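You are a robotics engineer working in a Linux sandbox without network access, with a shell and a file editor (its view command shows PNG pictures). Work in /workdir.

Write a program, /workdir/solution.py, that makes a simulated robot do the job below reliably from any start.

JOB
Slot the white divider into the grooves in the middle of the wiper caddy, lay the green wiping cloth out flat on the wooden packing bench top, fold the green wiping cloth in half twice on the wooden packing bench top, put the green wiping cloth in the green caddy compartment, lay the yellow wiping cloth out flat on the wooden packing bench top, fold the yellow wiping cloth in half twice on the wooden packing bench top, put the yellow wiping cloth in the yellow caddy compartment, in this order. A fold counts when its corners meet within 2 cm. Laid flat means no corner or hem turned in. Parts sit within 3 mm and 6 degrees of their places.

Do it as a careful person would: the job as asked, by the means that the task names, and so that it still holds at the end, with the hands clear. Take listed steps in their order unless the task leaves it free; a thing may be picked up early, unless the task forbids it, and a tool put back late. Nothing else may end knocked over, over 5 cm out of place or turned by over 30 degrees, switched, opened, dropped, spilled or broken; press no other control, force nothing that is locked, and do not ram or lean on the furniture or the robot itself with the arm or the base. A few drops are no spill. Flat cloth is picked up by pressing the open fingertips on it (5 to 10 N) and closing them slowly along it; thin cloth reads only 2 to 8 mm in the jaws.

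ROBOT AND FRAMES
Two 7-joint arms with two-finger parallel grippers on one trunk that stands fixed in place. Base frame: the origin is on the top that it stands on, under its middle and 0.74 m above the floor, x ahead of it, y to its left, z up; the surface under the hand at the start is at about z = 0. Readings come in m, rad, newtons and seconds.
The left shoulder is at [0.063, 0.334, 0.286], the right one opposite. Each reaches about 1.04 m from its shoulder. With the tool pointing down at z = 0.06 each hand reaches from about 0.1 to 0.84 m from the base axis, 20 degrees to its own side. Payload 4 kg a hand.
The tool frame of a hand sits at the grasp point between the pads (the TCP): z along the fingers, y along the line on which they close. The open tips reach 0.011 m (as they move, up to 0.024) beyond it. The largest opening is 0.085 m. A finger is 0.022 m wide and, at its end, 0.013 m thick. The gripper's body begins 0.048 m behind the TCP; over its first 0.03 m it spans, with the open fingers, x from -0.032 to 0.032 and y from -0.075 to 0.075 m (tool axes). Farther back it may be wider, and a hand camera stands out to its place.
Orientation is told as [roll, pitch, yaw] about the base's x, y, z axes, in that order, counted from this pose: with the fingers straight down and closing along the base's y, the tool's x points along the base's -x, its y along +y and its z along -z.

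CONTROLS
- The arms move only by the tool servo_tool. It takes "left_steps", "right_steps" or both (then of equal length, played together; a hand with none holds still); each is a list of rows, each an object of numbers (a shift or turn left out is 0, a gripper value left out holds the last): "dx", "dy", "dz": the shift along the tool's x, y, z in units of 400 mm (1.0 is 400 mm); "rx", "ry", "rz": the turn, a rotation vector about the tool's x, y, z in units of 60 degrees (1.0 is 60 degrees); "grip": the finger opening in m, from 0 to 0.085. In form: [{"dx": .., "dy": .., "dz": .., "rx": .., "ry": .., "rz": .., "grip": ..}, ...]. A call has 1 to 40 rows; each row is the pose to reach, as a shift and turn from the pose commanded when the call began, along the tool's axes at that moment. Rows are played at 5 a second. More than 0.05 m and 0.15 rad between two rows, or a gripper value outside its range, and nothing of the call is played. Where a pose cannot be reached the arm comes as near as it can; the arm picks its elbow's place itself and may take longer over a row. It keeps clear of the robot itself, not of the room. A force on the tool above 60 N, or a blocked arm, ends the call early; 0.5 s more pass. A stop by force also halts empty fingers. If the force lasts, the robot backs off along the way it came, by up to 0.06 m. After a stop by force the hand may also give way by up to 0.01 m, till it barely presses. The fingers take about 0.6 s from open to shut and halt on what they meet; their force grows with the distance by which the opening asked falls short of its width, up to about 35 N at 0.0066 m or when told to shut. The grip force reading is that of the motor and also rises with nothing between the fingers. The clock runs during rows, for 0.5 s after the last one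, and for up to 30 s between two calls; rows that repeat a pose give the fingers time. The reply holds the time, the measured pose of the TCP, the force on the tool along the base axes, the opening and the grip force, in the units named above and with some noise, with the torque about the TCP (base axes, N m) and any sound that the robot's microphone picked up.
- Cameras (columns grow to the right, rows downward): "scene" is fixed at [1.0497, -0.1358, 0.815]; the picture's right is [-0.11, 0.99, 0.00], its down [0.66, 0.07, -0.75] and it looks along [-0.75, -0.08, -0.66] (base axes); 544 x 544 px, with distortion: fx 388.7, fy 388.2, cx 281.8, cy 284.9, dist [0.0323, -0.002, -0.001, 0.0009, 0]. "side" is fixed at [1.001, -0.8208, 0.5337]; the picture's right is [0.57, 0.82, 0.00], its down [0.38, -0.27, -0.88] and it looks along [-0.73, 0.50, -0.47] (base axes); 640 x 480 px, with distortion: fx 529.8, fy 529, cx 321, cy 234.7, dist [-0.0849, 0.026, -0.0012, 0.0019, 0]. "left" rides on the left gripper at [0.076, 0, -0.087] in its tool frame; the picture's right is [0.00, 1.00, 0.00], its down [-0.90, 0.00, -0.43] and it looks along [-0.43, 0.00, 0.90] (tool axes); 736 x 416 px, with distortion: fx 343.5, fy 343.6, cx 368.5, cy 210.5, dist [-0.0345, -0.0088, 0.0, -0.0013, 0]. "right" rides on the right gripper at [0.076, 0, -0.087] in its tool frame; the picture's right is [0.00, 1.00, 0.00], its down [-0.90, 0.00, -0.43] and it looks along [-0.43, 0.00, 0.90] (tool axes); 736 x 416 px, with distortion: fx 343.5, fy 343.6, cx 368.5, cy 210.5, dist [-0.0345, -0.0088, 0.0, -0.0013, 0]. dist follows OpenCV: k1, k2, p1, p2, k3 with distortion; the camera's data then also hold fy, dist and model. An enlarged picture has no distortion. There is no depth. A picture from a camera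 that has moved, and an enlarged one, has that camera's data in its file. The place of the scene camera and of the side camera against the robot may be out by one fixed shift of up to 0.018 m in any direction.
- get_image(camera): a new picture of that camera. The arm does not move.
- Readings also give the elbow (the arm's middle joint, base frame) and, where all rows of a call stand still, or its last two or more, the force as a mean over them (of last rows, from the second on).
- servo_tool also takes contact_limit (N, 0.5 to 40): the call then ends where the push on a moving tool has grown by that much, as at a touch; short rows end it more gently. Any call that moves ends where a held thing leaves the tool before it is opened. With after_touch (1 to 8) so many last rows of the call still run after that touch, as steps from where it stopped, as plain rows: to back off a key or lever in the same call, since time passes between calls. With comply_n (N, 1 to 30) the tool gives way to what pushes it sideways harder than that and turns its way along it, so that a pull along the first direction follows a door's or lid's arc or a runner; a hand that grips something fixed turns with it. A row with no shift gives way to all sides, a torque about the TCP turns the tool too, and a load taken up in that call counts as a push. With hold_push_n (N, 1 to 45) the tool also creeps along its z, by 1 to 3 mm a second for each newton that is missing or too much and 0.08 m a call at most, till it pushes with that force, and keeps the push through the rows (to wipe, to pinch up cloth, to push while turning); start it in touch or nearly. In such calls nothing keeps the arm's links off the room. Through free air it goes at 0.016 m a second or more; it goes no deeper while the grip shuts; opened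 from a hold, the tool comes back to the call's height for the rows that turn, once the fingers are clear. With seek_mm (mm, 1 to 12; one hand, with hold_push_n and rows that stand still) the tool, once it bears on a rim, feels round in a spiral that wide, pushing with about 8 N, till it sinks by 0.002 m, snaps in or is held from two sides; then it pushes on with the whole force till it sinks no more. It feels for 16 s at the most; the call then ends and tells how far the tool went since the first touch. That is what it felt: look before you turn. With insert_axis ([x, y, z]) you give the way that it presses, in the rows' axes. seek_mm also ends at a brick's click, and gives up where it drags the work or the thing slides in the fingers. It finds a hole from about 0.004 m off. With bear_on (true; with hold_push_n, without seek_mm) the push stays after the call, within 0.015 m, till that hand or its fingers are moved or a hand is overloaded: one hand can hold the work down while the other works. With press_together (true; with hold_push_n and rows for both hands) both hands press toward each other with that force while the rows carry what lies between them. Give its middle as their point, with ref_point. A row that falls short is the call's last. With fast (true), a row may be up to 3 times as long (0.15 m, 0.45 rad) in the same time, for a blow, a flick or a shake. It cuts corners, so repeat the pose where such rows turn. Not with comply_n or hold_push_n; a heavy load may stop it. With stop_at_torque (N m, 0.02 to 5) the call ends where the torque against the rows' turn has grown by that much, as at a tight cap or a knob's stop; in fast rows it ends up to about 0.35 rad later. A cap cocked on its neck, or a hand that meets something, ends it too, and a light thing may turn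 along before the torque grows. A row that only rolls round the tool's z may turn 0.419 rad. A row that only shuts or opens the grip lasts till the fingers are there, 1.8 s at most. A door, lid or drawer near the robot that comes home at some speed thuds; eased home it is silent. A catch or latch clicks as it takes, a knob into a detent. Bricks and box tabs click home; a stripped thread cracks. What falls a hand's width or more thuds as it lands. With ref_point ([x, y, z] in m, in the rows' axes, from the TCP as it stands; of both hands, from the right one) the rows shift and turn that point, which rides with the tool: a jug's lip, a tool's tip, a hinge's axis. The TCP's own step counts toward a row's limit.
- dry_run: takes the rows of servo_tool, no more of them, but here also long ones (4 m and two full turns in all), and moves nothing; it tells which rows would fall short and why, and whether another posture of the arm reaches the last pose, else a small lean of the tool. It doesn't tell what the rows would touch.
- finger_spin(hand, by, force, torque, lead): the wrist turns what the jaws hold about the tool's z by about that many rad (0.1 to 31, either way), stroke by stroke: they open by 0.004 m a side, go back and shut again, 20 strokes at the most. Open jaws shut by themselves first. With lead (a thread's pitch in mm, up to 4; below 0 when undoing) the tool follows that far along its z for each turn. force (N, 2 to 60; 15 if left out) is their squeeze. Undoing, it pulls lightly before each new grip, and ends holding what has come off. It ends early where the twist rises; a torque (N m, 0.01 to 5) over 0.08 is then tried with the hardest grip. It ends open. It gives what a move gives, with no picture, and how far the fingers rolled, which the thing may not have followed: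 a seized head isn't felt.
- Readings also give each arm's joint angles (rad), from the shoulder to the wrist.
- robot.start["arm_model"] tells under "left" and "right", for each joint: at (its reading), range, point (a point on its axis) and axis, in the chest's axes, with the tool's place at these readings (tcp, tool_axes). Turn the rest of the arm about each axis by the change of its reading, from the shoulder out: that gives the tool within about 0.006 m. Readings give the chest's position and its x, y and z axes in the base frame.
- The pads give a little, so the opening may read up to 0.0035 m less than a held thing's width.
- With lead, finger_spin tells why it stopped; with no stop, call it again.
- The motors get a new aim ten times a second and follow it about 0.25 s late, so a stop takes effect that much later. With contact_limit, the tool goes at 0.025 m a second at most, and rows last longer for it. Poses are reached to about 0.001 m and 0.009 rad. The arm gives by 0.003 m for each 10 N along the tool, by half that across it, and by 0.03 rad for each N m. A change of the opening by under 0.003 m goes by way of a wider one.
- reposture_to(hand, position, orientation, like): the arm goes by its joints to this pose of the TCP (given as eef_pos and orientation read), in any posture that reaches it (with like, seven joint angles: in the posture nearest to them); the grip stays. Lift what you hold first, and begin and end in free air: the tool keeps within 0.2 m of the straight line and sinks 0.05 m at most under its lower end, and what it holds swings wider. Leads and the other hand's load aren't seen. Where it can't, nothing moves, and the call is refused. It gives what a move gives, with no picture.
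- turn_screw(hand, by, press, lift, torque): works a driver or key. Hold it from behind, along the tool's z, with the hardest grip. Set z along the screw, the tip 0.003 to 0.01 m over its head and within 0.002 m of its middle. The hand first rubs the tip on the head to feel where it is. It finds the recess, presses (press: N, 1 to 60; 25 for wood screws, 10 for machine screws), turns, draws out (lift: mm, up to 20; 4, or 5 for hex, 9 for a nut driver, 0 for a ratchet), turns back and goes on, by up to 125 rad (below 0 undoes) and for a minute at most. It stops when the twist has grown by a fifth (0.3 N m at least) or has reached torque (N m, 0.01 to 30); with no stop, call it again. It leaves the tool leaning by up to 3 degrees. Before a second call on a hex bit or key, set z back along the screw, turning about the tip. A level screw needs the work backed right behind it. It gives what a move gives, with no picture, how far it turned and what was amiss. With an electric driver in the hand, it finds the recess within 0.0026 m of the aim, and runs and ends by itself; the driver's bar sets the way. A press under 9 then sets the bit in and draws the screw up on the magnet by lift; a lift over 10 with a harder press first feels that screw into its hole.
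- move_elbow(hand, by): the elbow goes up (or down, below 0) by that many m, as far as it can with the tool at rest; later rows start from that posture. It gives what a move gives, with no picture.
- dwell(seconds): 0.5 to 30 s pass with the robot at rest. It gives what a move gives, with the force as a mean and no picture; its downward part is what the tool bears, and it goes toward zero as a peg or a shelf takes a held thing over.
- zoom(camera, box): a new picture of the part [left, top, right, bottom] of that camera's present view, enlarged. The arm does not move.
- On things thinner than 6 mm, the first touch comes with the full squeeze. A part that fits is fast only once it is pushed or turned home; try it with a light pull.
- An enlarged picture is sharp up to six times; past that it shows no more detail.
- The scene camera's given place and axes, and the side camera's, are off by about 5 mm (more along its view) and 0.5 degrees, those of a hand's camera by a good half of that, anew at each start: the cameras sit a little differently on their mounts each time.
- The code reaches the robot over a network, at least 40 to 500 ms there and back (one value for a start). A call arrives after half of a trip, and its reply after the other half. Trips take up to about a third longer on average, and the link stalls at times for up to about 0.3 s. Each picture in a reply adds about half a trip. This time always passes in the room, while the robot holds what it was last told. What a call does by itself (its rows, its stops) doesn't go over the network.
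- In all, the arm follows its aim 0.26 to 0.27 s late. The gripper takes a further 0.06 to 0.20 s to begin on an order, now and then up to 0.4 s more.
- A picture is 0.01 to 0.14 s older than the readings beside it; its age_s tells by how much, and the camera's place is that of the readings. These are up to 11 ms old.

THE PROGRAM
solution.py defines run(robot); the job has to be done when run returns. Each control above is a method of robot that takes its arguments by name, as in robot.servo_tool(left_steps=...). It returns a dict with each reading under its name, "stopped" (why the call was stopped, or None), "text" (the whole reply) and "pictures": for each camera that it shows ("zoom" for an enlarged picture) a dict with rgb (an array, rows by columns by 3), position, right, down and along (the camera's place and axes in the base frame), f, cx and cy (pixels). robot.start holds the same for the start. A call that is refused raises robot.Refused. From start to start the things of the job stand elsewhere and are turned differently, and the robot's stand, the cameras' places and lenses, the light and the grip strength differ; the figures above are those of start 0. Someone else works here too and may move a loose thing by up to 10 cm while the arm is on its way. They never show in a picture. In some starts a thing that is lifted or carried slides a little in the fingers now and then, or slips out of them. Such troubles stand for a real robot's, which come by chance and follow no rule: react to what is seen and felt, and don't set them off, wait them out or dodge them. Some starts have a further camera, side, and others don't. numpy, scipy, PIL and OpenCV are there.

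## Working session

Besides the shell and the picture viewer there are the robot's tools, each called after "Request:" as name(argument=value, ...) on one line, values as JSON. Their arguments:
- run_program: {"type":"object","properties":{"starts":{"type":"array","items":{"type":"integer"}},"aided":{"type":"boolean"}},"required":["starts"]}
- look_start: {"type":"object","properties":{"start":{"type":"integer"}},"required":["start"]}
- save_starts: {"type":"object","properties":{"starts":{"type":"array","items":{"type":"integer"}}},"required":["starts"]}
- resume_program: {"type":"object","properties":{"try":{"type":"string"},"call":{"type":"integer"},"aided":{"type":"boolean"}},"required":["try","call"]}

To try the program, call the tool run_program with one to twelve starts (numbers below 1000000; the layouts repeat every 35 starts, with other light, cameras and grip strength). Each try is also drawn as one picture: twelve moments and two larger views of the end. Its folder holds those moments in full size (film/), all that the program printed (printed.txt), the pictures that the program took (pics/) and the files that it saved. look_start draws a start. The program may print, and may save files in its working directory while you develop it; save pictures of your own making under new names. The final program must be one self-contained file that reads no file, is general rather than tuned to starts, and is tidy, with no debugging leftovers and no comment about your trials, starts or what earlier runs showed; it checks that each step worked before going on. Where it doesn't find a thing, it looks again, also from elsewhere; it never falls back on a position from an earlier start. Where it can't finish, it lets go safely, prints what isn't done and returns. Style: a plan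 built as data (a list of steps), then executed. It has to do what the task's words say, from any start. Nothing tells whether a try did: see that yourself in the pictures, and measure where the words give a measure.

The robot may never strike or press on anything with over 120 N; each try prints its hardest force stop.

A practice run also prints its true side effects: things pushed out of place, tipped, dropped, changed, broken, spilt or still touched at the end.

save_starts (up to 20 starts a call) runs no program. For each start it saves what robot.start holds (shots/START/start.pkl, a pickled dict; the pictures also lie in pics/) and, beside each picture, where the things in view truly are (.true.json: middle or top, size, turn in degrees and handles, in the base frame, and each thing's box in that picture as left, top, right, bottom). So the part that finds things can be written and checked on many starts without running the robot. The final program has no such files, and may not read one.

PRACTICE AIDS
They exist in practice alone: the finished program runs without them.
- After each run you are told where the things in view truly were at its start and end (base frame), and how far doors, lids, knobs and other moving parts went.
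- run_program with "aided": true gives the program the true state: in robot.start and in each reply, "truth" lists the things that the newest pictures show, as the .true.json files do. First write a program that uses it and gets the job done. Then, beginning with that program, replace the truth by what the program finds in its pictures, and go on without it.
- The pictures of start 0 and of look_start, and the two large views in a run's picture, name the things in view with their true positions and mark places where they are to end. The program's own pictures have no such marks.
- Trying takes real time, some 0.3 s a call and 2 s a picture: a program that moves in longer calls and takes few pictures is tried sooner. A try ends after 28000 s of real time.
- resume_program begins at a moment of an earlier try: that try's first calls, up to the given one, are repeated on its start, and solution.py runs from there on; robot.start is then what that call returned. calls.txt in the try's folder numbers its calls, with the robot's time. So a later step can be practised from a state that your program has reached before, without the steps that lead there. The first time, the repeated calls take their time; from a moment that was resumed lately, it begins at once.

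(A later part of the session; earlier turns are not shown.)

View /workdir/view/a.png

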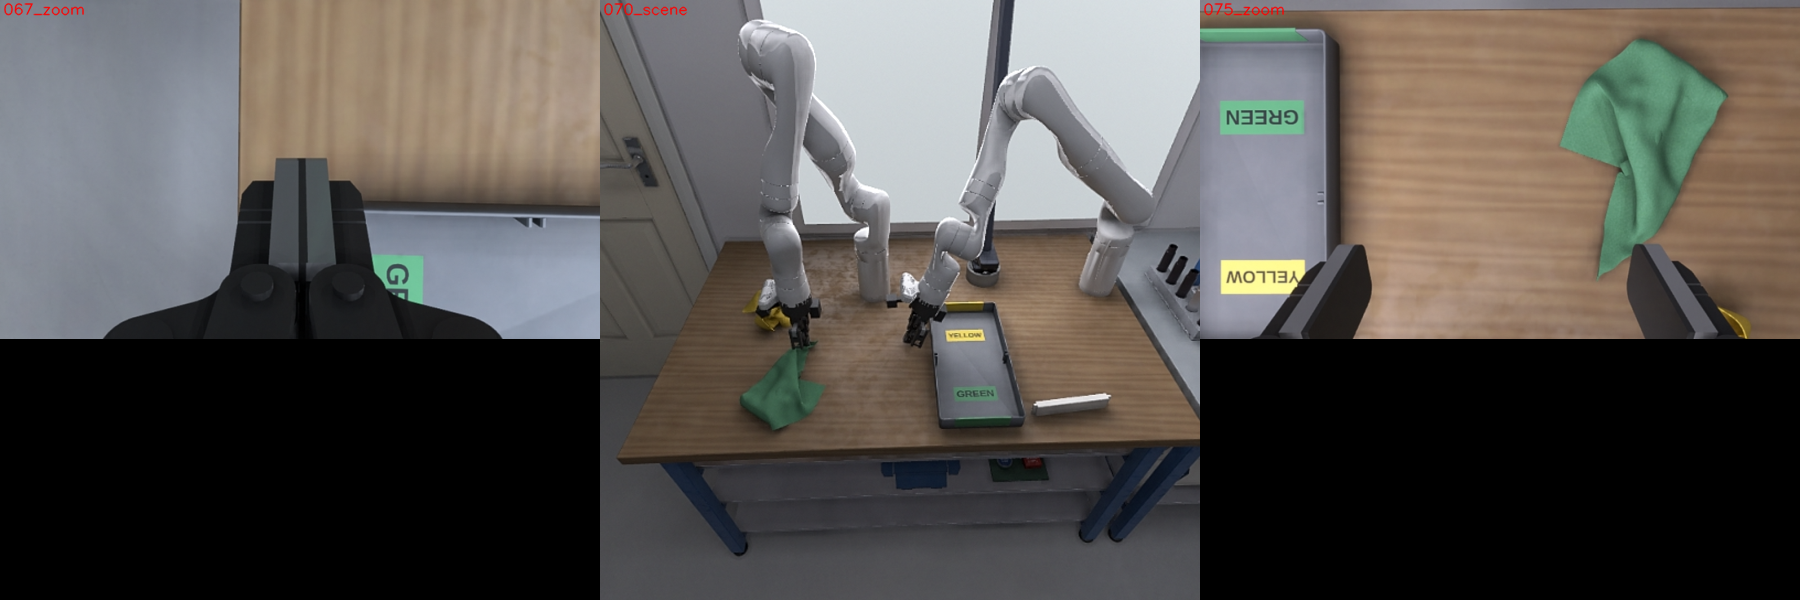

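```bash
cd /workdir && ls -la . src tools runs && cat src/base.py
```

```text
.:
total 60
drwxr-xr-x  9 agent agent  4096 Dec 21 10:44 .
drwxr-xr-x 22 root  root   4096 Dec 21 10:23 ..
drwxr-xr-x  2 agent agent  4096 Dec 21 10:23 pics
drwxr-xr-x 27 agent agent  4096 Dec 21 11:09 runs
drwxr-xr-x 37 agent agent  4096 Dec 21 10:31 shots
-rw-r--r--  1 agent agent 16441 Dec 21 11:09 solution.py
drwxr-xr-x  2 agent agent  4096 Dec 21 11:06 src
drwxr-xr-x  3 agent agent  4096 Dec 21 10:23 start0
drwxr-xr-x  2 agent agent  4096 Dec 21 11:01 tools
drwxr-xr-x  2 agent agent  4096 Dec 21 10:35 view

runs:
total 108
drwxr-xr-x 27 agent agent 4096 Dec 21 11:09 .
drwxr-xr-x  9 agent agent 4096 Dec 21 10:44 ..
drwxr-xr-x  4 agent agent 4096 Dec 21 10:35 003_start0
drwxr-xr-x  4 agent agent 4096 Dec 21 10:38 004_start0
drwxr-xr-x  4 agent agent 4096 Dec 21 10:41 005_start1
drwxr-xr-x  4 agent agent 4096 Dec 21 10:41 005_start10
drwxr-xr-x  4 agent agent 4096 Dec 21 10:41 005_start11
drwxr-xr-x  4 agent agent 4096 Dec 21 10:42 005_start12
drwxr-xr-x  4 agent agent 4096 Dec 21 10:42 005_start2
drwxr-xr-x  4 agent agent 4096 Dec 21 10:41 005_start3
drwxr-xr-x  4 agent agent 4096 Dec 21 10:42 005_start4
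drwxr-xr-x  4 agent agent 4096 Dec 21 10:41 005_start5
drwxr-xr-x  4 agent agent 4096 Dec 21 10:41 005_start6
drwxr-xr-x  4 agent agent 4096 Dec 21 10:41 005_start7
drwxr-xr-x  4 agent agent 4096 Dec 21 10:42 005_start8
drwxr-xr-x  4 agent agent 4096 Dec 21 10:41 005_start9
drwxr-xr-x  4 agent agent 4096 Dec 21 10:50 006_start1
drwxr-xr-x  4 agent agent 4096 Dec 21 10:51 006_start12
drwxr-xr-x  4 agent agent 4096 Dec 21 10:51 006_start2
drwxr-xr-x  4 agent agent 4096 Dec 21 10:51 006_start8
drwxr-xr-x  4 agent agent 4096 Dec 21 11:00 007_start1
drwxr-xr-x  4 agent agent 4096 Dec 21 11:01 007_start3
drwxr-xr-x  4 agent agent 4096 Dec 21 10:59 007_start6
drwxr-xr-x  4 agent agent 4096 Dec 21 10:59 007_start7
drwxr-xr-x  4 agent agent 4096 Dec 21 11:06 008_start1
drwxr-xr-x  4 agent agent 4096 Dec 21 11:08 009_start1
drwxr-xr-x  4 agent agent 4096 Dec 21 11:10 010_start1

src:
total 64
drwxr-xr-x 2 agent agent  4096 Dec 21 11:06 .
drwxr-xr-x 9 agent agent  4096 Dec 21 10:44 ..
-rw-r--r-- 1 agent agent  5623 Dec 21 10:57 air.py
-rw-r--r-- 1 agent agent 10044 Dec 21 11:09 base.py
-rw-r--r-- 1 agent agent  5831 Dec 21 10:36 base0.py
-rw-r--r-- 1 agent agent  2600 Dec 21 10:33 exp1.py
-rw-r--r-- 1 agent agent  1054 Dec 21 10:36 exp2.py
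-rw-r--r-- 1 agent agent   425 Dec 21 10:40 exp3.py
-rw-r--r-- 1 agent agent  1831 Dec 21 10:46 exp4.py
-rw-r--r-- 1 agent agent  1759 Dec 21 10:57 exp5.py
-rw-r--r-- 1 agent agent  2205 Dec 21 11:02 exp6.py
-rw-r--r-- 1 agent agent   774 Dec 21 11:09 exp7.py

tools:
total 32
drwxr-xr-x 2 agent agent 4096 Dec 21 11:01 .
drwxr-xr-x 9 agent agent 4096 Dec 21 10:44 ..
-rw-r--r-- 1 agent agent 1477 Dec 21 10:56 colstat.py
-rw-r--r-- 1 agent agent  492 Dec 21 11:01 env.py
-rw-r--r-- 1 agent agent  714 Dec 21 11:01 hangvis.py
-rwxr-xr-x 1 agent agent  234 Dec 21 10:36 last.sh
-rw-r--r-- 1 agent agent  826 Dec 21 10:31 mont.py
-rw-r--r-- 1 agent agent 1151 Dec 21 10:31 summ.py
import time
import numpy as np
import cv2
from scipy import ndimage, optimize
from scipy.spatial.transform import Rotation as Rot

VERB = False
_LOG = open("log.txt", "a")
say = print
def print(*a, **k):
    say(*a, file=_LOG, flush=True)
np.set_printoptions(precision=3, suppress=True, linewidth=200)
R0 = np.diag([-1.0, 1.0, -1.0])
HANDS = ("left", "right")
SHOULDER = {"left": np.array([0.06, 0.33, 0.286]), "right": np.array([0.06, -0.33, 0.286])}
TIP = 0.024
WRIST = 0.31 + TIP
CAM = np.array([0.076, 0.0, -0.087 - TIP])
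CAM_LEAN = np.radians(25.5)
UP = np.array([0.0, 0.0, 1.0])

def unit(v):
    v = np.asarray(v, float)
    return v / max(np.linalg.norm(v), 1e-12)

def heading(v):
    return float(np.arctan2(v[1], v[0]))

def along(a):
    return np.array([np.cos(a), np.sin(a)])

def at(xy, z):
    return np.array([xy[0], xy[1], z], float)

def wrap(a, period=2 * np.pi):
    return (a + period / 2) % period - period / 2

def bearing(h, p):
    return heading(np.asarray(p)[:2] - SHOULDER[h][:2])

class Pose:
    """A TCP place; the fingers point down, turned by yaw, then leaned toward `lean` (its length is the angle)."""
    def __init__(self, p, yaw, lean=(0.0, 0.0)):
        self.p, self.yaw, self.lean = np.array(p, float), float(yaw), np.array(lean, float)
    @property
    def R(self):
        return (Rot.from_rotvec([self.lean[1], -self.lean[0], 0]) * Rot.from_rotvec([0, 0, self.yaw])).as_matrix() @ R0
    @property
    def tcp(self):
        return self.p - TIP * self.R[:, 2]
    @staticmethod
    def of(p, R, near):
        z = R[:, 2]
        lean = unit(z[:2]) * np.arccos(np.clip(-z[2], -1, 1))
        flat = Rot.from_rotvec([-lean[1], lean[0], 0]).as_matrix() @ R @ R0
        return Pose(p, near + wrap(heading(flat[:, 0]) - near), lean)
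    def to(self, p):
        return Pose(p, self.yaw, self.lean)
    def by(self, d):
        return self.to(self.p + np.asarray(d, float))
    def mix(self, o, s):
        return Pose(self.p + s * (o.p - self.p), self.yaw + s * (o.yaw - self.yaw), self.lean + s * (o.lean - self.lean))

def turn_between(a, b):
    return float(np.linalg.norm(Rot.from_matrix(a.R.T @ b.R).as_rotvec()))

def reach(h, pose):
    return np.linalg.norm(pose.p - WRIST * pose.R[:, 2] - SHOULDER[h])

def within_reach(h, pose, way=None):
    """The pose, leaned out or in just so far that the wrist is in the arm's range."""
    way = along(bearing(h, pose.p)) if way is None else way
    for extra in np.arange(0, 1.2, 0.02):
        for sign in (1, -1):
            trial = Pose(pose.p, pose.yaw, pose.lean + sign * extra * way)
            if 0.275 < reach(h, trial) < 0.70:
                return trial
    return pose

def jaw_yaw(h, p, closing, near=None):
    """The yaw, of the two that close along the heading `closing`, that suits the wrist."""
    near = bearing(h, p) + np.pi if near is None else near
    return near + wrap(closing + np.pi / 2 - near, np.pi)

def tips(opening):
    return float(np.interp(opening, [0, 0.03, 0.05, 0.07, 0.085], [0.0245, 0.0235, 0.021, 0.0165, 0.011]))

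class Bot:
    def __init__(self, robot):
        self.r = robot
        self.last = robot.start
        self.cmd = {}
        for h in HANDS:
            self.sync(h)
    def sync(self, h):
        self.cmd[h] = self.pose(h)
    def pose(self, h):
        p = np.array(self.last[h + "_eef_pos"], float)
        R = Rot.from_euler("xyz", self.last[h + "_orientation"]).as_matrix() @ R0
        p += TIP * R[:, 2]
        q = self.q(h)
        roll = q[6] + q[4] * np.cos(q[5])
        near = self.cmd[h].yaw if h in self.cmd else bearing(h, p) + np.pi + (roll if h == "right" else -roll)
        return Pose.of(p, R, near)
    def q(self, h):
        return np.array(self.last[h + "_joint angles"])
    def gap(self, h):
        return self.last[h + "_finger_gap"]
    def force(self, h):
        return np.array(self.last.get(h + "_mean force", self.last[h + "_ft_force"]))
    def rows(self, h, path):
        c = self.cmd[h]
        R = c.R
        out = []
        for pose, g in path:
            d = R.T @ (pose.tcp - c.tcp) / 0.4
            w = Rot.from_matrix(R.T @ pose.R).as_rotvec() / np.radians(60)
            row = dict(zip(("dx", "dy", "dz", "rx", "ry", "rz"), map(float, (*d, *w))))
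            if g is not None:
                row["grip"] = float(np.clip(g, 0, 0.085))
            out.append(row)
        return out
    def play(self, paths, **kw):
        n = len(next(iter(paths.values())))
        i = 0
        while i < n:
            j = i + 1
            while j < min(n, i + 40) and all(turn_between(self.cmd[h], paths[h][j][0]) < 2.9 for h in paths):
                j += 1
            rep = self.last = self.r.servo_tool(**{h + "_steps": self.rows(h, paths[h][i:j]) for h in paths}, **kw)
            for h in paths:
                self.cmd[h] = goal = paths[h][j - 1][0]
                m = self.pose(h)
                e = np.linalg.norm(m.p - goal.p), turn_between(m, goal)
                off = e[0] > 0.006 or e[1] > 0.04
                if rep["stopped"] or "hold_push_n" in kw or off:
                    self.cmd[h] = m
                if VERB or (rep["stopped"] and "contact_limit" not in kw) or (off and not kw):
                    print(f"  t={rep['time_s']:.1f} n={j-i} {h} p={np.round(m.p,4)} err={e[0]*1000:.1f}mm {e[1]:.3f} f={rep[h+'_ft_force']} gap={rep[h+'_finger_gap']} q={np.round(self.q(h),2)} stop={rep['stopped']}")
                if not rep["stopped"] and not kw and (e[0] > 0.02 or e[1] > 0.2):
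                    raise RuntimeError("fell short: " + rep["text"][-300:])
            if rep["stopped"]:
                return rep
            i = j
        return rep
    def move(self, *legs, step=0.044, turn=0.14, hold=0, **kw):
        """legs: dicts hand -> Pose or (Pose, grip)"""
        hands = [h for h in HANDS if any(h in leg for leg in legs)]
        now = {h: self.cmd[h] for h in hands}
        paths = {h: [] for h in hands}
        for leg in legs:
            goal = {h: leg.get(h, now[h]) for h in hands}
            goal = {h: g if isinstance(g, tuple) else (g, None) for h, g in goal.items()}
            n = 1
            for h, (g, _) in goal.items():
                spin = np.hypot(g.yaw - now[h].yaw, np.linalg.norm(g.lean - now[h].lean))
                n = max(n, np.linalg.norm(g.p - now[h].p) / leg.get("step", step), spin / turn)
            n = int(np.ceil(n))
            while any(turn_between(now[h].mix(g, k / n), now[h].mix(g, (k + 1) / n)) > 0.145 for h, (g, _) in goal.items() for k in range(n)):
                n += 1
            for h, (g, grip) in goal.items():
                paths[h] += [(now[h].mix(g, (k + 1) / n), grip) for k in range(n)]
                now[h] = g
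        for h in hands:
            paths[h] += paths[h][-1:] * hold
        return self.play(paths, **kw)
    def grip(self, **openings):
        return self.move({h: (self.cmd[h], g) for h, g in openings.items()})
    def shot(self, cam, box=None):
        if box is None:
            rep = self.r.get_image(camera=cam)
            return rep["pictures"][cam]
        return self.r.zoom(camera=cam, box=[int(b) for b in box])["pictures"]["zoom"]

def truth(rep, name):
    for t in rep.get("truth", []):
        if t["name"] == name:
            return t

def project(pic, P):
    d = np.asarray(P, float) - pic["position"]
    z = np.maximum(d @ pic["along"], 1e-3)
    x, y = d @ pic["right"] / z, d @ pic["down"] / z
    if pic.get("dist") is not None:
        k1, k2, p1, p2, k3 = pic["dist"]
        r2 = np.minimum(x * x + y * y, 2.5)
        k = 1 + r2 * (k1 + r2 * (k2 + r2 * k3))
        x, y = x * k + 2 * p1 * x * y + p2 * (r2 + 2 * x * x), y * k + p1 * (r2 + 2 * y * y) + 2 * p2 * x * y
    return np.stack([pic["cx"] + pic["f"] * x, pic["cy"] + pic.get("fy", pic["f"]) * y], -1)

def rays(pic, px):
    px = np.asarray(px, float)
    K = np.array([[pic["f"], 0, pic["cx"]], [0, pic.get("fy", pic["f"]), pic["cy"]], [0, 0, 1]])
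    n = cv2.undistortPoints(px.reshape(-1, 1, 2), K, np.array(pic.get("dist", np.zeros(5)), float)).reshape(px.shape)
    return n[..., :1] * pic["right"] + n[..., 1:] * pic["down"] + pic["along"]

def on_plane(pic, px, z=0.0):
    d = rays(pic, px)
    return pic["position"] + d * ((z - pic["position"][2]) / d[..., 2:])

def tint(rgb, colour):
    """How strongly each pixel has the cloth's colour: about 0 on wood and grey, about 1 on the cloth."""
    r, g, b = np.moveaxis(np.log(rgb.astype(np.float32) + 4), -1, 0)
    if colour == "green":
        return np.where(g - b > 0.05, (g - r + 0.15) / 0.62, 0)
    return np.where((g - r > -0.55) & (g - r < 0.12), (g - b - 0.22) / 0.72, 0)

def colour_mask(rgb, colour):
    return tint(cv2.GaussianBlur(rgb, (0, 0), 0.7), colour) > 0.52

def largest(mask):
    lab, n = ndimage.label(mask)
    if not n:
        return mask
    return lab == 1 + np.argmax(np.bincount(lab.ravel())[1:])

def overhead(h, xy, height, facing=None):
    a = bearing(h, xy) if facing is None else facing
    pose = Pose(at(xy, height), a + np.pi, along(a) * CAM_LEAN)
    return pose.by(-pose.R @ CAM)

def outline(pic, colour, z=0.002):
    m = largest(colour_mask(pic["rgb"], colour))
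    c = max(cv2.findContours(m.astype(np.uint8), cv2.RETR_EXTERNAL, cv2.CHAIN_APPROX_NONE)[0], key=len)[:, 0]
    return on_plane(pic, c, z)[:, :2]

def pinch(b, grabs, opening=0.03, force=7, n=6, above=0.07):
    """grabs: hand -> Pose whose place is the point on the bench"""
    def up(g, z):
        return g.to(at(g.p, z) + g.R[:, 2] * (TIP - tips(opening)))
    b.move({h: (up(g, above), opening) for h, g in grabs.items()}, {h: up(g, 0.012) for h, g in grabs.items()}, step=0.03)
    for h, g in grabs.items():
        b.move({h: up(g, -0.01)}, contact_limit=3)
        p = b.cmd[h]
        b.play({h: [(p, opening)] * 2 + [(p, x) for x in np.linspace(opening, 0, n + 1)[1:]] + [(p, 0)]}, hold_push_n=force)
        print("pinch", h, np.round(g.p, 3), "z touch", round(p.p[2], 4), "z", b.last[h + "_eef_pos"][2], "gap", b.gap(h), "t", b.last["time_s"])
```

```bash
cd /workdir && cat src/air.py src/exp5.py src/exp6.py src/exp7.py; cat tools/mont.py tools/env.py tools/last.sh
```

```text
SIDE = 0.29

def resample(c, step):
    c = np.vstack([c, c[:1]]).astype(float)
    s = np.r_[0, np.cumsum(np.linalg.norm(np.diff(c, axis=0), axis=1))]
    t = np.arange(0, s[-1], step)
    return np.stack([np.interp(t, s, c[:, 0]), np.interp(t, s, c[:, 1])], 1)

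def cross(a, b):
    return a[..., 0] * b[..., 1] - a[..., 1] * b[..., 0]

def border(mask):
    c = max(cv2.findContours(mask.astype(np.uint8), cv2.RETR_EXTERNAL, cv2.CHAIN_APPROX_NONE)[0], key=len)[:, 0]
    c = ndimage.gaussian_filter1d(c.astype(float), 1.0, axis=0, mode="wrap")
    return c if cross(c, np.roll(c, -1, 0)).sum() > 0 else c[::-1]

def vertices(c, k, least):
    """Indices where an anticlockwise outline turns left by more than `least` within k points, and the turns."""
    a, b = c - np.roll(c, k, 0), np.roll(c, -k, 0) - c
    turn = np.arctan2(cross(a, b), (a * b).sum(1))
    peak = ndimage.maximum_filter1d(turn, 2 * k + 1, mode="wrap")
    return np.nonzero((turn == peak) & (turn > least))[0], turn

def carried(pic, holder):
    """The picture with its camera told relative to the holding hand."""
    T = Rot.from_rotvec([0, 0, -holder.yaw]).as_matrix()
    return {**pic, "position": T @ (pic["position"] - holder.p), **{k: T @ pic[k] for k in ("right", "down", "along")}}

def hanging_mask(view, colour):
    m = colour_mask(view["rgb"], colour)
    lab, n = ndimage.label(m)
    g = np.mgrid[-0.03:0.031:0.01, -0.03:0.031:0.01, -0.16:-0.05:0.01].reshape(3, -1).T
    u = np.round(project(view, g)).astype(int)
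    u = u[(u >= 0).all(1) & (u[:, 0] < m.shape[1]) & (u[:, 1] < m.shape[0])]
    votes = np.bincount(lab[u[:, 1], u[:, 0]], minlength=n + 1)[1:]
    if not n or not votes.max():
        return None
    return ndimage.binary_fill_holes(lab == 1 + votes.argmax())

def meet(origins, dirs):
    A = np.eye(3) - dirs[:, :, None] * dirs[:, None, :]
    return np.linalg.solve(A.sum(0), np.einsum("nij,nj->i", A, origins))

class Hanging:
    """The shape of a hanging cloth, in the holder's frame, from its silhouettes as it is turned."""
    def __init__(self, views, colour):
        self.views, self.outside, self.rays = [], [], []
        for v in views:
            m = hanging_mask(v, colour)
            if m is None:
                continue
            self.views.append(v)
            self.outside.append(ndimage.distance_transform_edt(~m))
            c = resample(border(m), 1.0)
            idx, turn = vertices(c, 7, np.radians(35))
            idx = [i for i in idx if 6 < c[i, 1] < m.shape[0] - 6]
            d = rays(v, c[idx]) if idx else np.zeros((0, 3))
            self.rays.append((d / np.linalg.norm(d, axis=1, keepdims=True), turn[idx]))
    def excess(self, P):
        """How far points lie outside the silhouettes (m)."""
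        out = []
        for v, dist in zip(self.views, self.outside):
            u = project(v, P)
            px = ndimage.map_coordinates(dist, [u[..., 1], u[..., 0]], order=1, mode="nearest")
            out.append(px * ((P - v["position"]) @ v["along"]) / v["f"])
        return np.max(out, 0)
    def body(self):
        g = np.mgrid[-0.15:0.15:0.004, -0.15:0.15:0.004, -0.47:-0.04:0.004].reshape(3, -1).T
        return g[self.excess(g) < 0.002]
    def points(self, tol=0.006):
        """Sharp points that several silhouettes agree on: (place, sum of their turns, count)."""
        O = np.array([v["position"] for v in self.views])
        found = []
        for i in range(len(O)):
            for j in range(i + 1, len(O)):
                if abs(self.views[i]["along"][:2] @ self.views[j]["along"][:2]) > 0.95 * np.sum(self.views[i]["along"][:2] ** 2):
                    continue
                for a in self.rays[i][0]:
                    for b in self.rays[j][0]:
                        P = meet(O[[i, j]], np.array([a, b]))
                        used = []
                        for k, (d, turn) in enumerate(self.rays):
                            miss = np.linalg.norm(np.cross(P - O[k], d), axis=1)
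                            if len(miss) and miss.min() < tol:
                                used.append((k, miss.argmin(), miss.min()))
                        if len(used) < 2:
                            continue
                        P = meet(O[[k for k, _, _ in used]], np.array([self.rays[k][0][n] for k, n, _ in used]))
                        if P[2] < -0.08 and self.excess(P[None])[0] < 0.008:
                            found.append((P, sum(self.rays[k][1][n] * (1 - 0.5 * e / tol) for k, n, e in used), {(k, n) for k, n, _ in used}))
        out, taken = [], set()
        for P, score, used in sorted(found, key=lambda f: -f[1]):
            if len(used - taken) >= 2 and all(np.linalg.norm(P - q[0]) > 0.012 for q in out):
                out.append((P, score * len(used - taken) / len(used), len(used - taken)))
                taken |= used
        return out
    def way_in(self, body, P):
        """The level heading in which the jaws best come at P, and how wide the cloth is there."""
        near = body[(body[:, 2] > P[2] - 0.004) & (body[:, 2] < P[2] + 0.03)][:, :2] - P[:2]
        best = None
        for a in np.arange(0, 2 * np.pi, np.radians(10)):
            f, s = near @ along(a), near @ along(a + np.pi / 2)
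            swept = (f < 0.026) & (np.abs(s) < 0.05)
            cost = np.sum((s[swept] / 0.02) ** 2) + 6 * np.sum(f[swept] < -0.004)
            inside = (f > 0) & (f < 0.026) & (np.abs(s) < 0.012)
            cost = (cost + 20) / (inside.sum() + 1)
            if best is None or cost < best[0]:
                best = (cost, a, np.abs(s[swept]).max() if swept.any() else 0)
        return best
def run(robot):
    b = Bot(robot)
    G = truth(robot.start, "green wiping cloth"); C = truth(robot.start, "wiper caddy")
    y0 = C["centre"][1] - 0.093
    c = G["centre"]
    b.move({"left": Pose([0.4, 0.3, 0.35], np.pi), "right": overhead("right", c, 0.42)})
    pic = b.shot("right", [248, 90, 488, 330])
    o = resample(on_plane(pic, border(largest(colour_mask(pic["rgb"], "green"))), 0.008)[::-1, :2], 0.001)
    i1, t1 = vertices(o, 8, 0.8); _, t2 = vertices(o, 25, 0.8)
    i = max(i1, key=lambda i: min(t1[i], 1.6) + min(t2[i], 1.6))
    d = unit(unit(o[i - 25] - o[i]) + unit(o[(i + 25) % len(o)] - o[i]))
    t = o[i] + d * 0.035
    pinch(b, {"right": Pose(at(t, 0), jaw_yaw("right", t, heading(d) + np.pi / 2))}, 0.035, above=0.09, n=4)
    H = np.array([0.40, y0 - 0.13, 0.48])
    a0 = bearing("right", H) + np.pi
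    b.move({"right": b.cmd["right"].by([0, 0, 0.2])}, {"right": Pose(H, a0 - 1.9)})
    way = np.radians(-100)
    view = Pose(at(H[:2] - 0.26 * along(way), 0.34), way + np.pi, along(way) * np.radians(88))
    b.move({"left": Pose(view.p + [0, 0.08, 0], way + np.pi, along(way) * 0.5)}, {"left": view})
    print(b.q("left"), b.q("right"), b.gap("right"))
    views = []
    for k in range(8):
        b.move({"right": Pose(H, a0 - 1.9 + k * 0.52)}, hold=2)
        views.append(carried(b.shot("left"), b.pose("right")))
    import pickle; pickle.dump(views, open("views.pkl", "wb"))
    t0 = time.process_time()
    hang = Hanging(views, "green"); body = hang.body()
    print("lowest", body[:, 2].min(), time.process_time() - t0)
    pts = hang.points()
    for P, sc, n in pts:
        print(P, round(np.linalg.norm(P + [0, 0, 0.02]), 3), round(sc, 2), n, np.array(hang.way_in(body, P)))
    print(time.process_time() - t0)
def run(robot):
    b = Bot(robot)
    y0 = -0.178
    H = np.array([0.40, y0 - 0.13, 0.48])
    a0 = bearing("right", H) + np.pi
    way = np.radians(-100)
    views = []
    for k in range(7, -1, -1):
        b.move({"right": Pose(H, a0 - 1.9 + k * 0.52)}, hold=2)
        views.append(carried(b.shot("left"), b.pose("right")))
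    hang = Hanging(views, "green"); body = hang.body()
    pts = hang.points()
    for P, sc, n in pts:
        print(P, round(np.linalg.norm(P + [0, 0, 0.02]), 3), round(sc, 2), n, np.array(hang.way_in(body, P)))
    P = min(pts, key=lambda p: abs(np.linalg.norm(p[0] + [0, 0, 0.02]) - 0.22))[0]
    a = hang.way_in(body, P)[1]
    yaw = a0 + wrap(way - a - a0)
    W = H + Rot.from_rotvec([0, 0, yaw]).apply(P)
    grab = Pose(W + [0, 0, 0.01] + at(along(way), 0) * 0.002, way + np.pi, along(way) * np.radians(80))
    b.move({"right": Pose(H, yaw), "left": (grab.by(-0.08 * grab.R[:, 2]), 0.045)}, hold=2)
    b.shot("left")
    b.move({"left": grab}, step=0.02)
    b.shot("left")
    b.grip(left=0)
    print("gap", b.gap("left"), b.q("left"), b.q("right"))
    b.shot("left")
    dist = np.linalg.norm(P + [0, 0, 0.02])
    yc = y0 - 0.19
    ry = yaw + wrap(np.pi / 2 - yaw, np.pi)
    L = Pose([0.5, yc + dist / 2 - 0.03, 0.36], np.pi / 2, [0, -0.35]); R = Pose([0.5, yc - dist / 2 + 0.03, 0.36], ry)
    b.move({"left": L, "right": R}, step=0.03)
    b.shot("side"); b.shot("scene")
    b.move({"left": L.by([0, 0.06, 0]), "right": R.by([0, -0.06, 0])}, contact_limit=3)
    print("stretch", b.last["stopped"], b.cmd["left"].p, b.cmd["right"].p, b.force("left"), b.force("right"), b.gap("left"), b.gap("right"))
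    b.shot("scene")
    L, R = b.cmd["left"].by([0, -0.003, 0]), b.cmd["right"].by([0, 0.003, 0])
    def both(x, z): return {"left": L.to([x, L.p[1], z]), "right": R.to([x, R.p[1], z])}
    b.move(both(0.58, 0.33), both(0.30, 0.06), both(0.25, 0.03), step=0.03)
    b.shot("scene")
    b.grip(left=0.035, right=0.035)
    b.move(both(0.23, 0.12))
    b.move({"left": Pose([0.4, 0.1, 0.3], np.pi * 0.75), "right": (overhead("right", [0.36, yc], 0.45, 0.0), 0.085)})
    b.shot("right", [118, 50, 618, 350])
    print(truth(b.last, "green wiping cloth"))
def run(robot):
    b = Bot(robot)
    yc = -0.368
    L, R = b.cmd["left"].by([0, -0.009, 0]), b.cmd["right"].by([0, 0.009, 0])
    def both(x, z): return {"left": within_reach("left", L.to([x, L.p[1], z])), "right": within_reach("right", R.to([x, R.p[1], z]))}
    b.move(both(0.5, 0.33))
    b.shot("left", [268, 150, 468, 350]);  print(b.gap("left"))
    b.move(both(0.56, 0.27), both(0.33, 0.04), both(0.27, 0.008), step=0.03)
    print(b.q("left"), b.q("right"), b.gap("left"))
    b.shot("scene")
    b.grip(left=0.035, right=0.035)
    b.move(both(0.25, 0.1))
    b.move({"left": Pose([0.4, 0.1, 0.3], np.pi * 0.75), "right": (overhead("right", [0.36, yc], 0.45, 0.0), 0.085)})
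    b.shot("right", [118, 50, 618, 350])
    print(truth(b.last, "green wiping cloth"))
import sys,cv2,numpy as np
def mont(files,out,cols,w=None,labels=None):
    ims=[cv2.imread(f) if isinstance(f,str) else f for f in files]
    w=w or ims[0].shape[1]
    ims=[cv2.resize(i,(w,int(i.shape[0]*w/i.shape[1])),interpolation=cv2.INTER_AREA if i.shape[1]>w else cv2.INTER_CUBIC) for i in ims]
    h=max(i.shape[0] for i in ims)
    rows=(len(ims)+cols-1)//cols
    M=np.zeros((rows*h,cols*w,3),np.uint8)
    for k,i in enumerate(ims):
        r,c=divmod(k,cols); M[r*h:r*h+i.shape[0],c*w:c*w+w]=i
        lab=labels[k] if labels else (files[k].split('/')[-1][:-4] if isinstance(files[k],str) else str(k))
        cv2.putText(M,lab,(c*w+3,r*h+14),cv2.FONT_HERSHEY_SIMPLEX,0.5,(0,0,255),1,cv2.LINE_AA)
    cv2.imwrite(out,M)
if __name__=='__main__':
    mont(sys.argv[4:],sys.argv[1],int(sys.argv[2]),int(sys.argv[3]))
import sys,glob,pickle,json; sys.path.insert(0,'/workdir/tools')
exec(open('/workdir/src/base.py').read().replace('open("log.txt", "a")','sys.stdout'))
for _f in ('air','table'):
    try: exec(open(f'/workdir/src/{_f}.py').read())
    except FileNotFoundError: pass
from mont import mont
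def load(f):
    p=json.load(open(f[:-4]+'.json'))
    for k in ('position','right','down','along','dist'):
        if k in p: p[k]=np.array(p[k])
    p['rgb']=cv2.imread(f)[...,::-1].copy()
    return p
#!/bin/bash
# usage: last.sh [cols] [width] : montage of the last run's pictures
R=$(ls -d /workdir/runs/* | tail -1); echo $R
python3 /workdir/tools/mont.py /workdir/view/a.png ${1:-3} ${2:-600} $(ls $R/pics/*.png | grep -v '/000_')
```

View /workdir/start0/pics/000_scene.png

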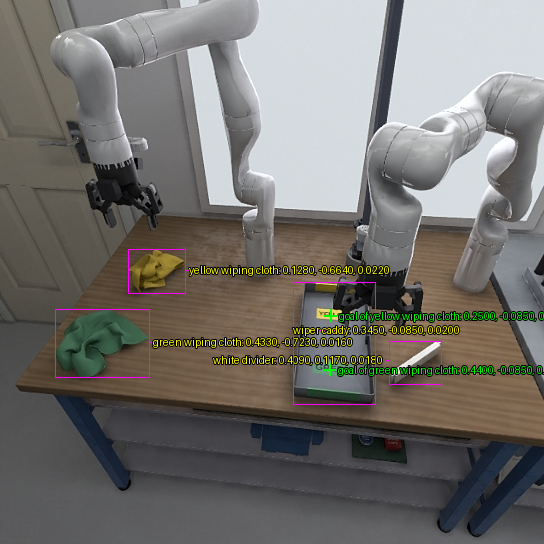

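```bash
cd /workdir && cat runs/008_start1/calls.txt | cut -c1-200; cat runs/008_start1/log.txt; ls runs/008_start1/pics | grep png; cat shots/0/pics/000_scene.true.json | head -120
```

```text
1 5.0 s servo_tool
2 6.0 s servo_tool
3 6.2 s zoom
4 9.5 s servo_tool
5 11.0 s servo_tool
6 13.6 s servo_tool
7 16.9 s servo_tool
8 21.9 s servo_tool
9 23.1 s servo_tool
10 23.2 s get_image
11 25.2 s servo_tool
12 25.4 s get_image
13 27.4 s servo_tool
14 27.5 s get_image
15 29.5 s servo_tool
16 29.7 s get_image
17 31.7 s servo_tool
18 31.9 s get_image
19 33.9 s servo_tool
20 34.0 s get_image
21 36.0 s servo_tool
22 36.2 s get_image
23 38.3 s servo_tool
24 38.5 s get_image
25 39.9 s servo_tool
26 40.1 s get_image
27 42.1 s servo_tool
28 42.3 s get_image
29 44.3 s servo_tool
30 44.5 s get_image
31 46.6 s servo_tool
32 46.7 s get_image
33 48.8 s servo_tool
34 49.0 s get_image
35 51.0 s servo_tool
36 51.2 s get_image
37 53.2 s servo_tool
38 53.4 s get_image
39 55.4 s servo_tool
40 55.5 s get_image
41 60.5 s servo_tool
42 60.8 s get_image
43 62.5 s servo_tool
44 62.7 s get_image
45 64.6 s servo_tool
46 64.8 s get_image
47 68.4 s servo_tool
48 68.6 s get_image
49 68.9 s get_image
50 71.1 s servo_tool
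51 71.3 s get_image
52 72.8 s servo_tool
53 73.0 s get_image
54 74.4 s servo_tool
55 77.8 s servo_tool
56 80.9 s servo_tool
57 81.1 s zoom
[ 0.011  0.062 -0.236] 0.225 2.95 3 [1.026 4.189 0.036]
[ 0.017  0.014 -0.262] 0.243 1.66 2 [2.557 3.665 0.049]
[ 0.005  0.03  -0.259] 0.241 1.64 3 [4.548 4.014 0.047]
gap 0.0117 [ 0.433  0.852 -0.302  1.761 -1.792  1.007  2.665] [ 0.489  0.091  0.49   1.216 -0.037  1.848 -2.796]
  t=68.4 n=9 left p=[ 0.491 -0.282  0.351] err=12.6mm 0.094 f=[0.4, -0.7, -0.5] gap=0.012 q=[ 0.84  1.06  0.5   0.04 -0.8   1.72  0.66] stop=None
stretch stopped in row 2 (left hand): the force on the tool changed by as much as was asked; the commanded pose now lies on the row's line, as far along as the tool got [ 0.493 -0.261  0.356] [ 0.5   -0.474  0.361] [ 0.5 -2.4 -0.7] [0.5 1.4 0.1] 0.012 0.0025
  t=72.8 n=19 left p=[ 0.504 -0.259  0.351] err=409.7mm 0.006 f=[-0.3, -3.0, -0.6] gap=0.012 q=[ 0.82  1.05  0.56  0.04 -0.84  1.76  0.68] stop=None
  t=72.8 n=19 right p=[ 0.52  -0.473  0.354] err=421.8mm 0.005 f=[-0.4, 3.3, 0.4] gap=0.0025 q=[-0.03  0.42  0.45  1.2  -0.18  1.56 -1.11] stop=None
{'name': 'green wiping cloth', 'centre': [0.5, -0.42, 0.016], 'corners': [[0.532, -0.505, 0.001], [0.533, -0.3, 0.001], [0.426, -0.317, 0.006], [0.474, -0.536, 0.006]], 'top_z': 0.071}
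031_left.png
033_left.png
036_left.png
038_left.png
040_left.png
043_left.png
045_left.png
047_left.png
050_left.png
053_left.png
055_left.png
057_left.png
060_side.png
061_scene.png
063_scene.png
065_scene.png
070_zoom.png
{"time_s": 0.0, "things": [{"name": "white divider", "centre": [0.409, 0.117, 0.018], "size": [0.178, 0.016, 0.036], "yaw": -48.0, "tilt": 0, "foot_top_z": [0.0, 0.036], "box": [389, 341, 441, 384]}, {"name": "green wiping cloth", "centre": [0.433, -0.723, 0.016], "corners": [[0.535, -0.69, 0.006], [0.394, -0.582, 0.001], [0.313, -0.749, 0.01], [0.397, -0.822, 0.001]], "top_z": 0.056, "box": [55, 309, 149, 377]}, {"name": "wooden packing bench top", "top": [0.17, -0.225, 0.0], "size": [1.23, 0.78], "yaw": -90.0}, {"name": "green caddy compartment", "top": [0.44, -0.085, 0.004], "size": [0.178, 0.174], "yaw": 90.0}, {"name": "yellow wiping cloth", "centre": [0.128, -0.664, 0.022], "corners": [[0.223, -0.671, 0.001], [0.072, -0.58, 0.018], [0.027, -0.695, 0.014], [0.118, -0.759, 0.001]], "top_z": 0.064, "box": [128, 249, 185, 293]}, {"name": "yellow caddy compartment", "top": [0.25, -0.085, 0.004], "size": [0.178, 0.174], "yaw": 90.0}, {"name": "wiper caddy", "centre": [0.345, -0.085, 0.02], "size": [0.186, 0.372, 0.04], "yaw": 90.0, "tilt": 0, "foot_top_z": [0.0, 0.04], "box": [293, 282, 375, 404]}]}
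```

```bash
cd /workdir && R=runs/008_start1/pics; python3 tools/mont.py view/a.png 3 560 $R/031_left.png $R/038_left.png $R/045_left.png $R/053_left.png $R/055_left.png $R/057_left.png $R/060_side.png $R/063_scene.png $R/070_zoom.png
```

```text
(no output)
```

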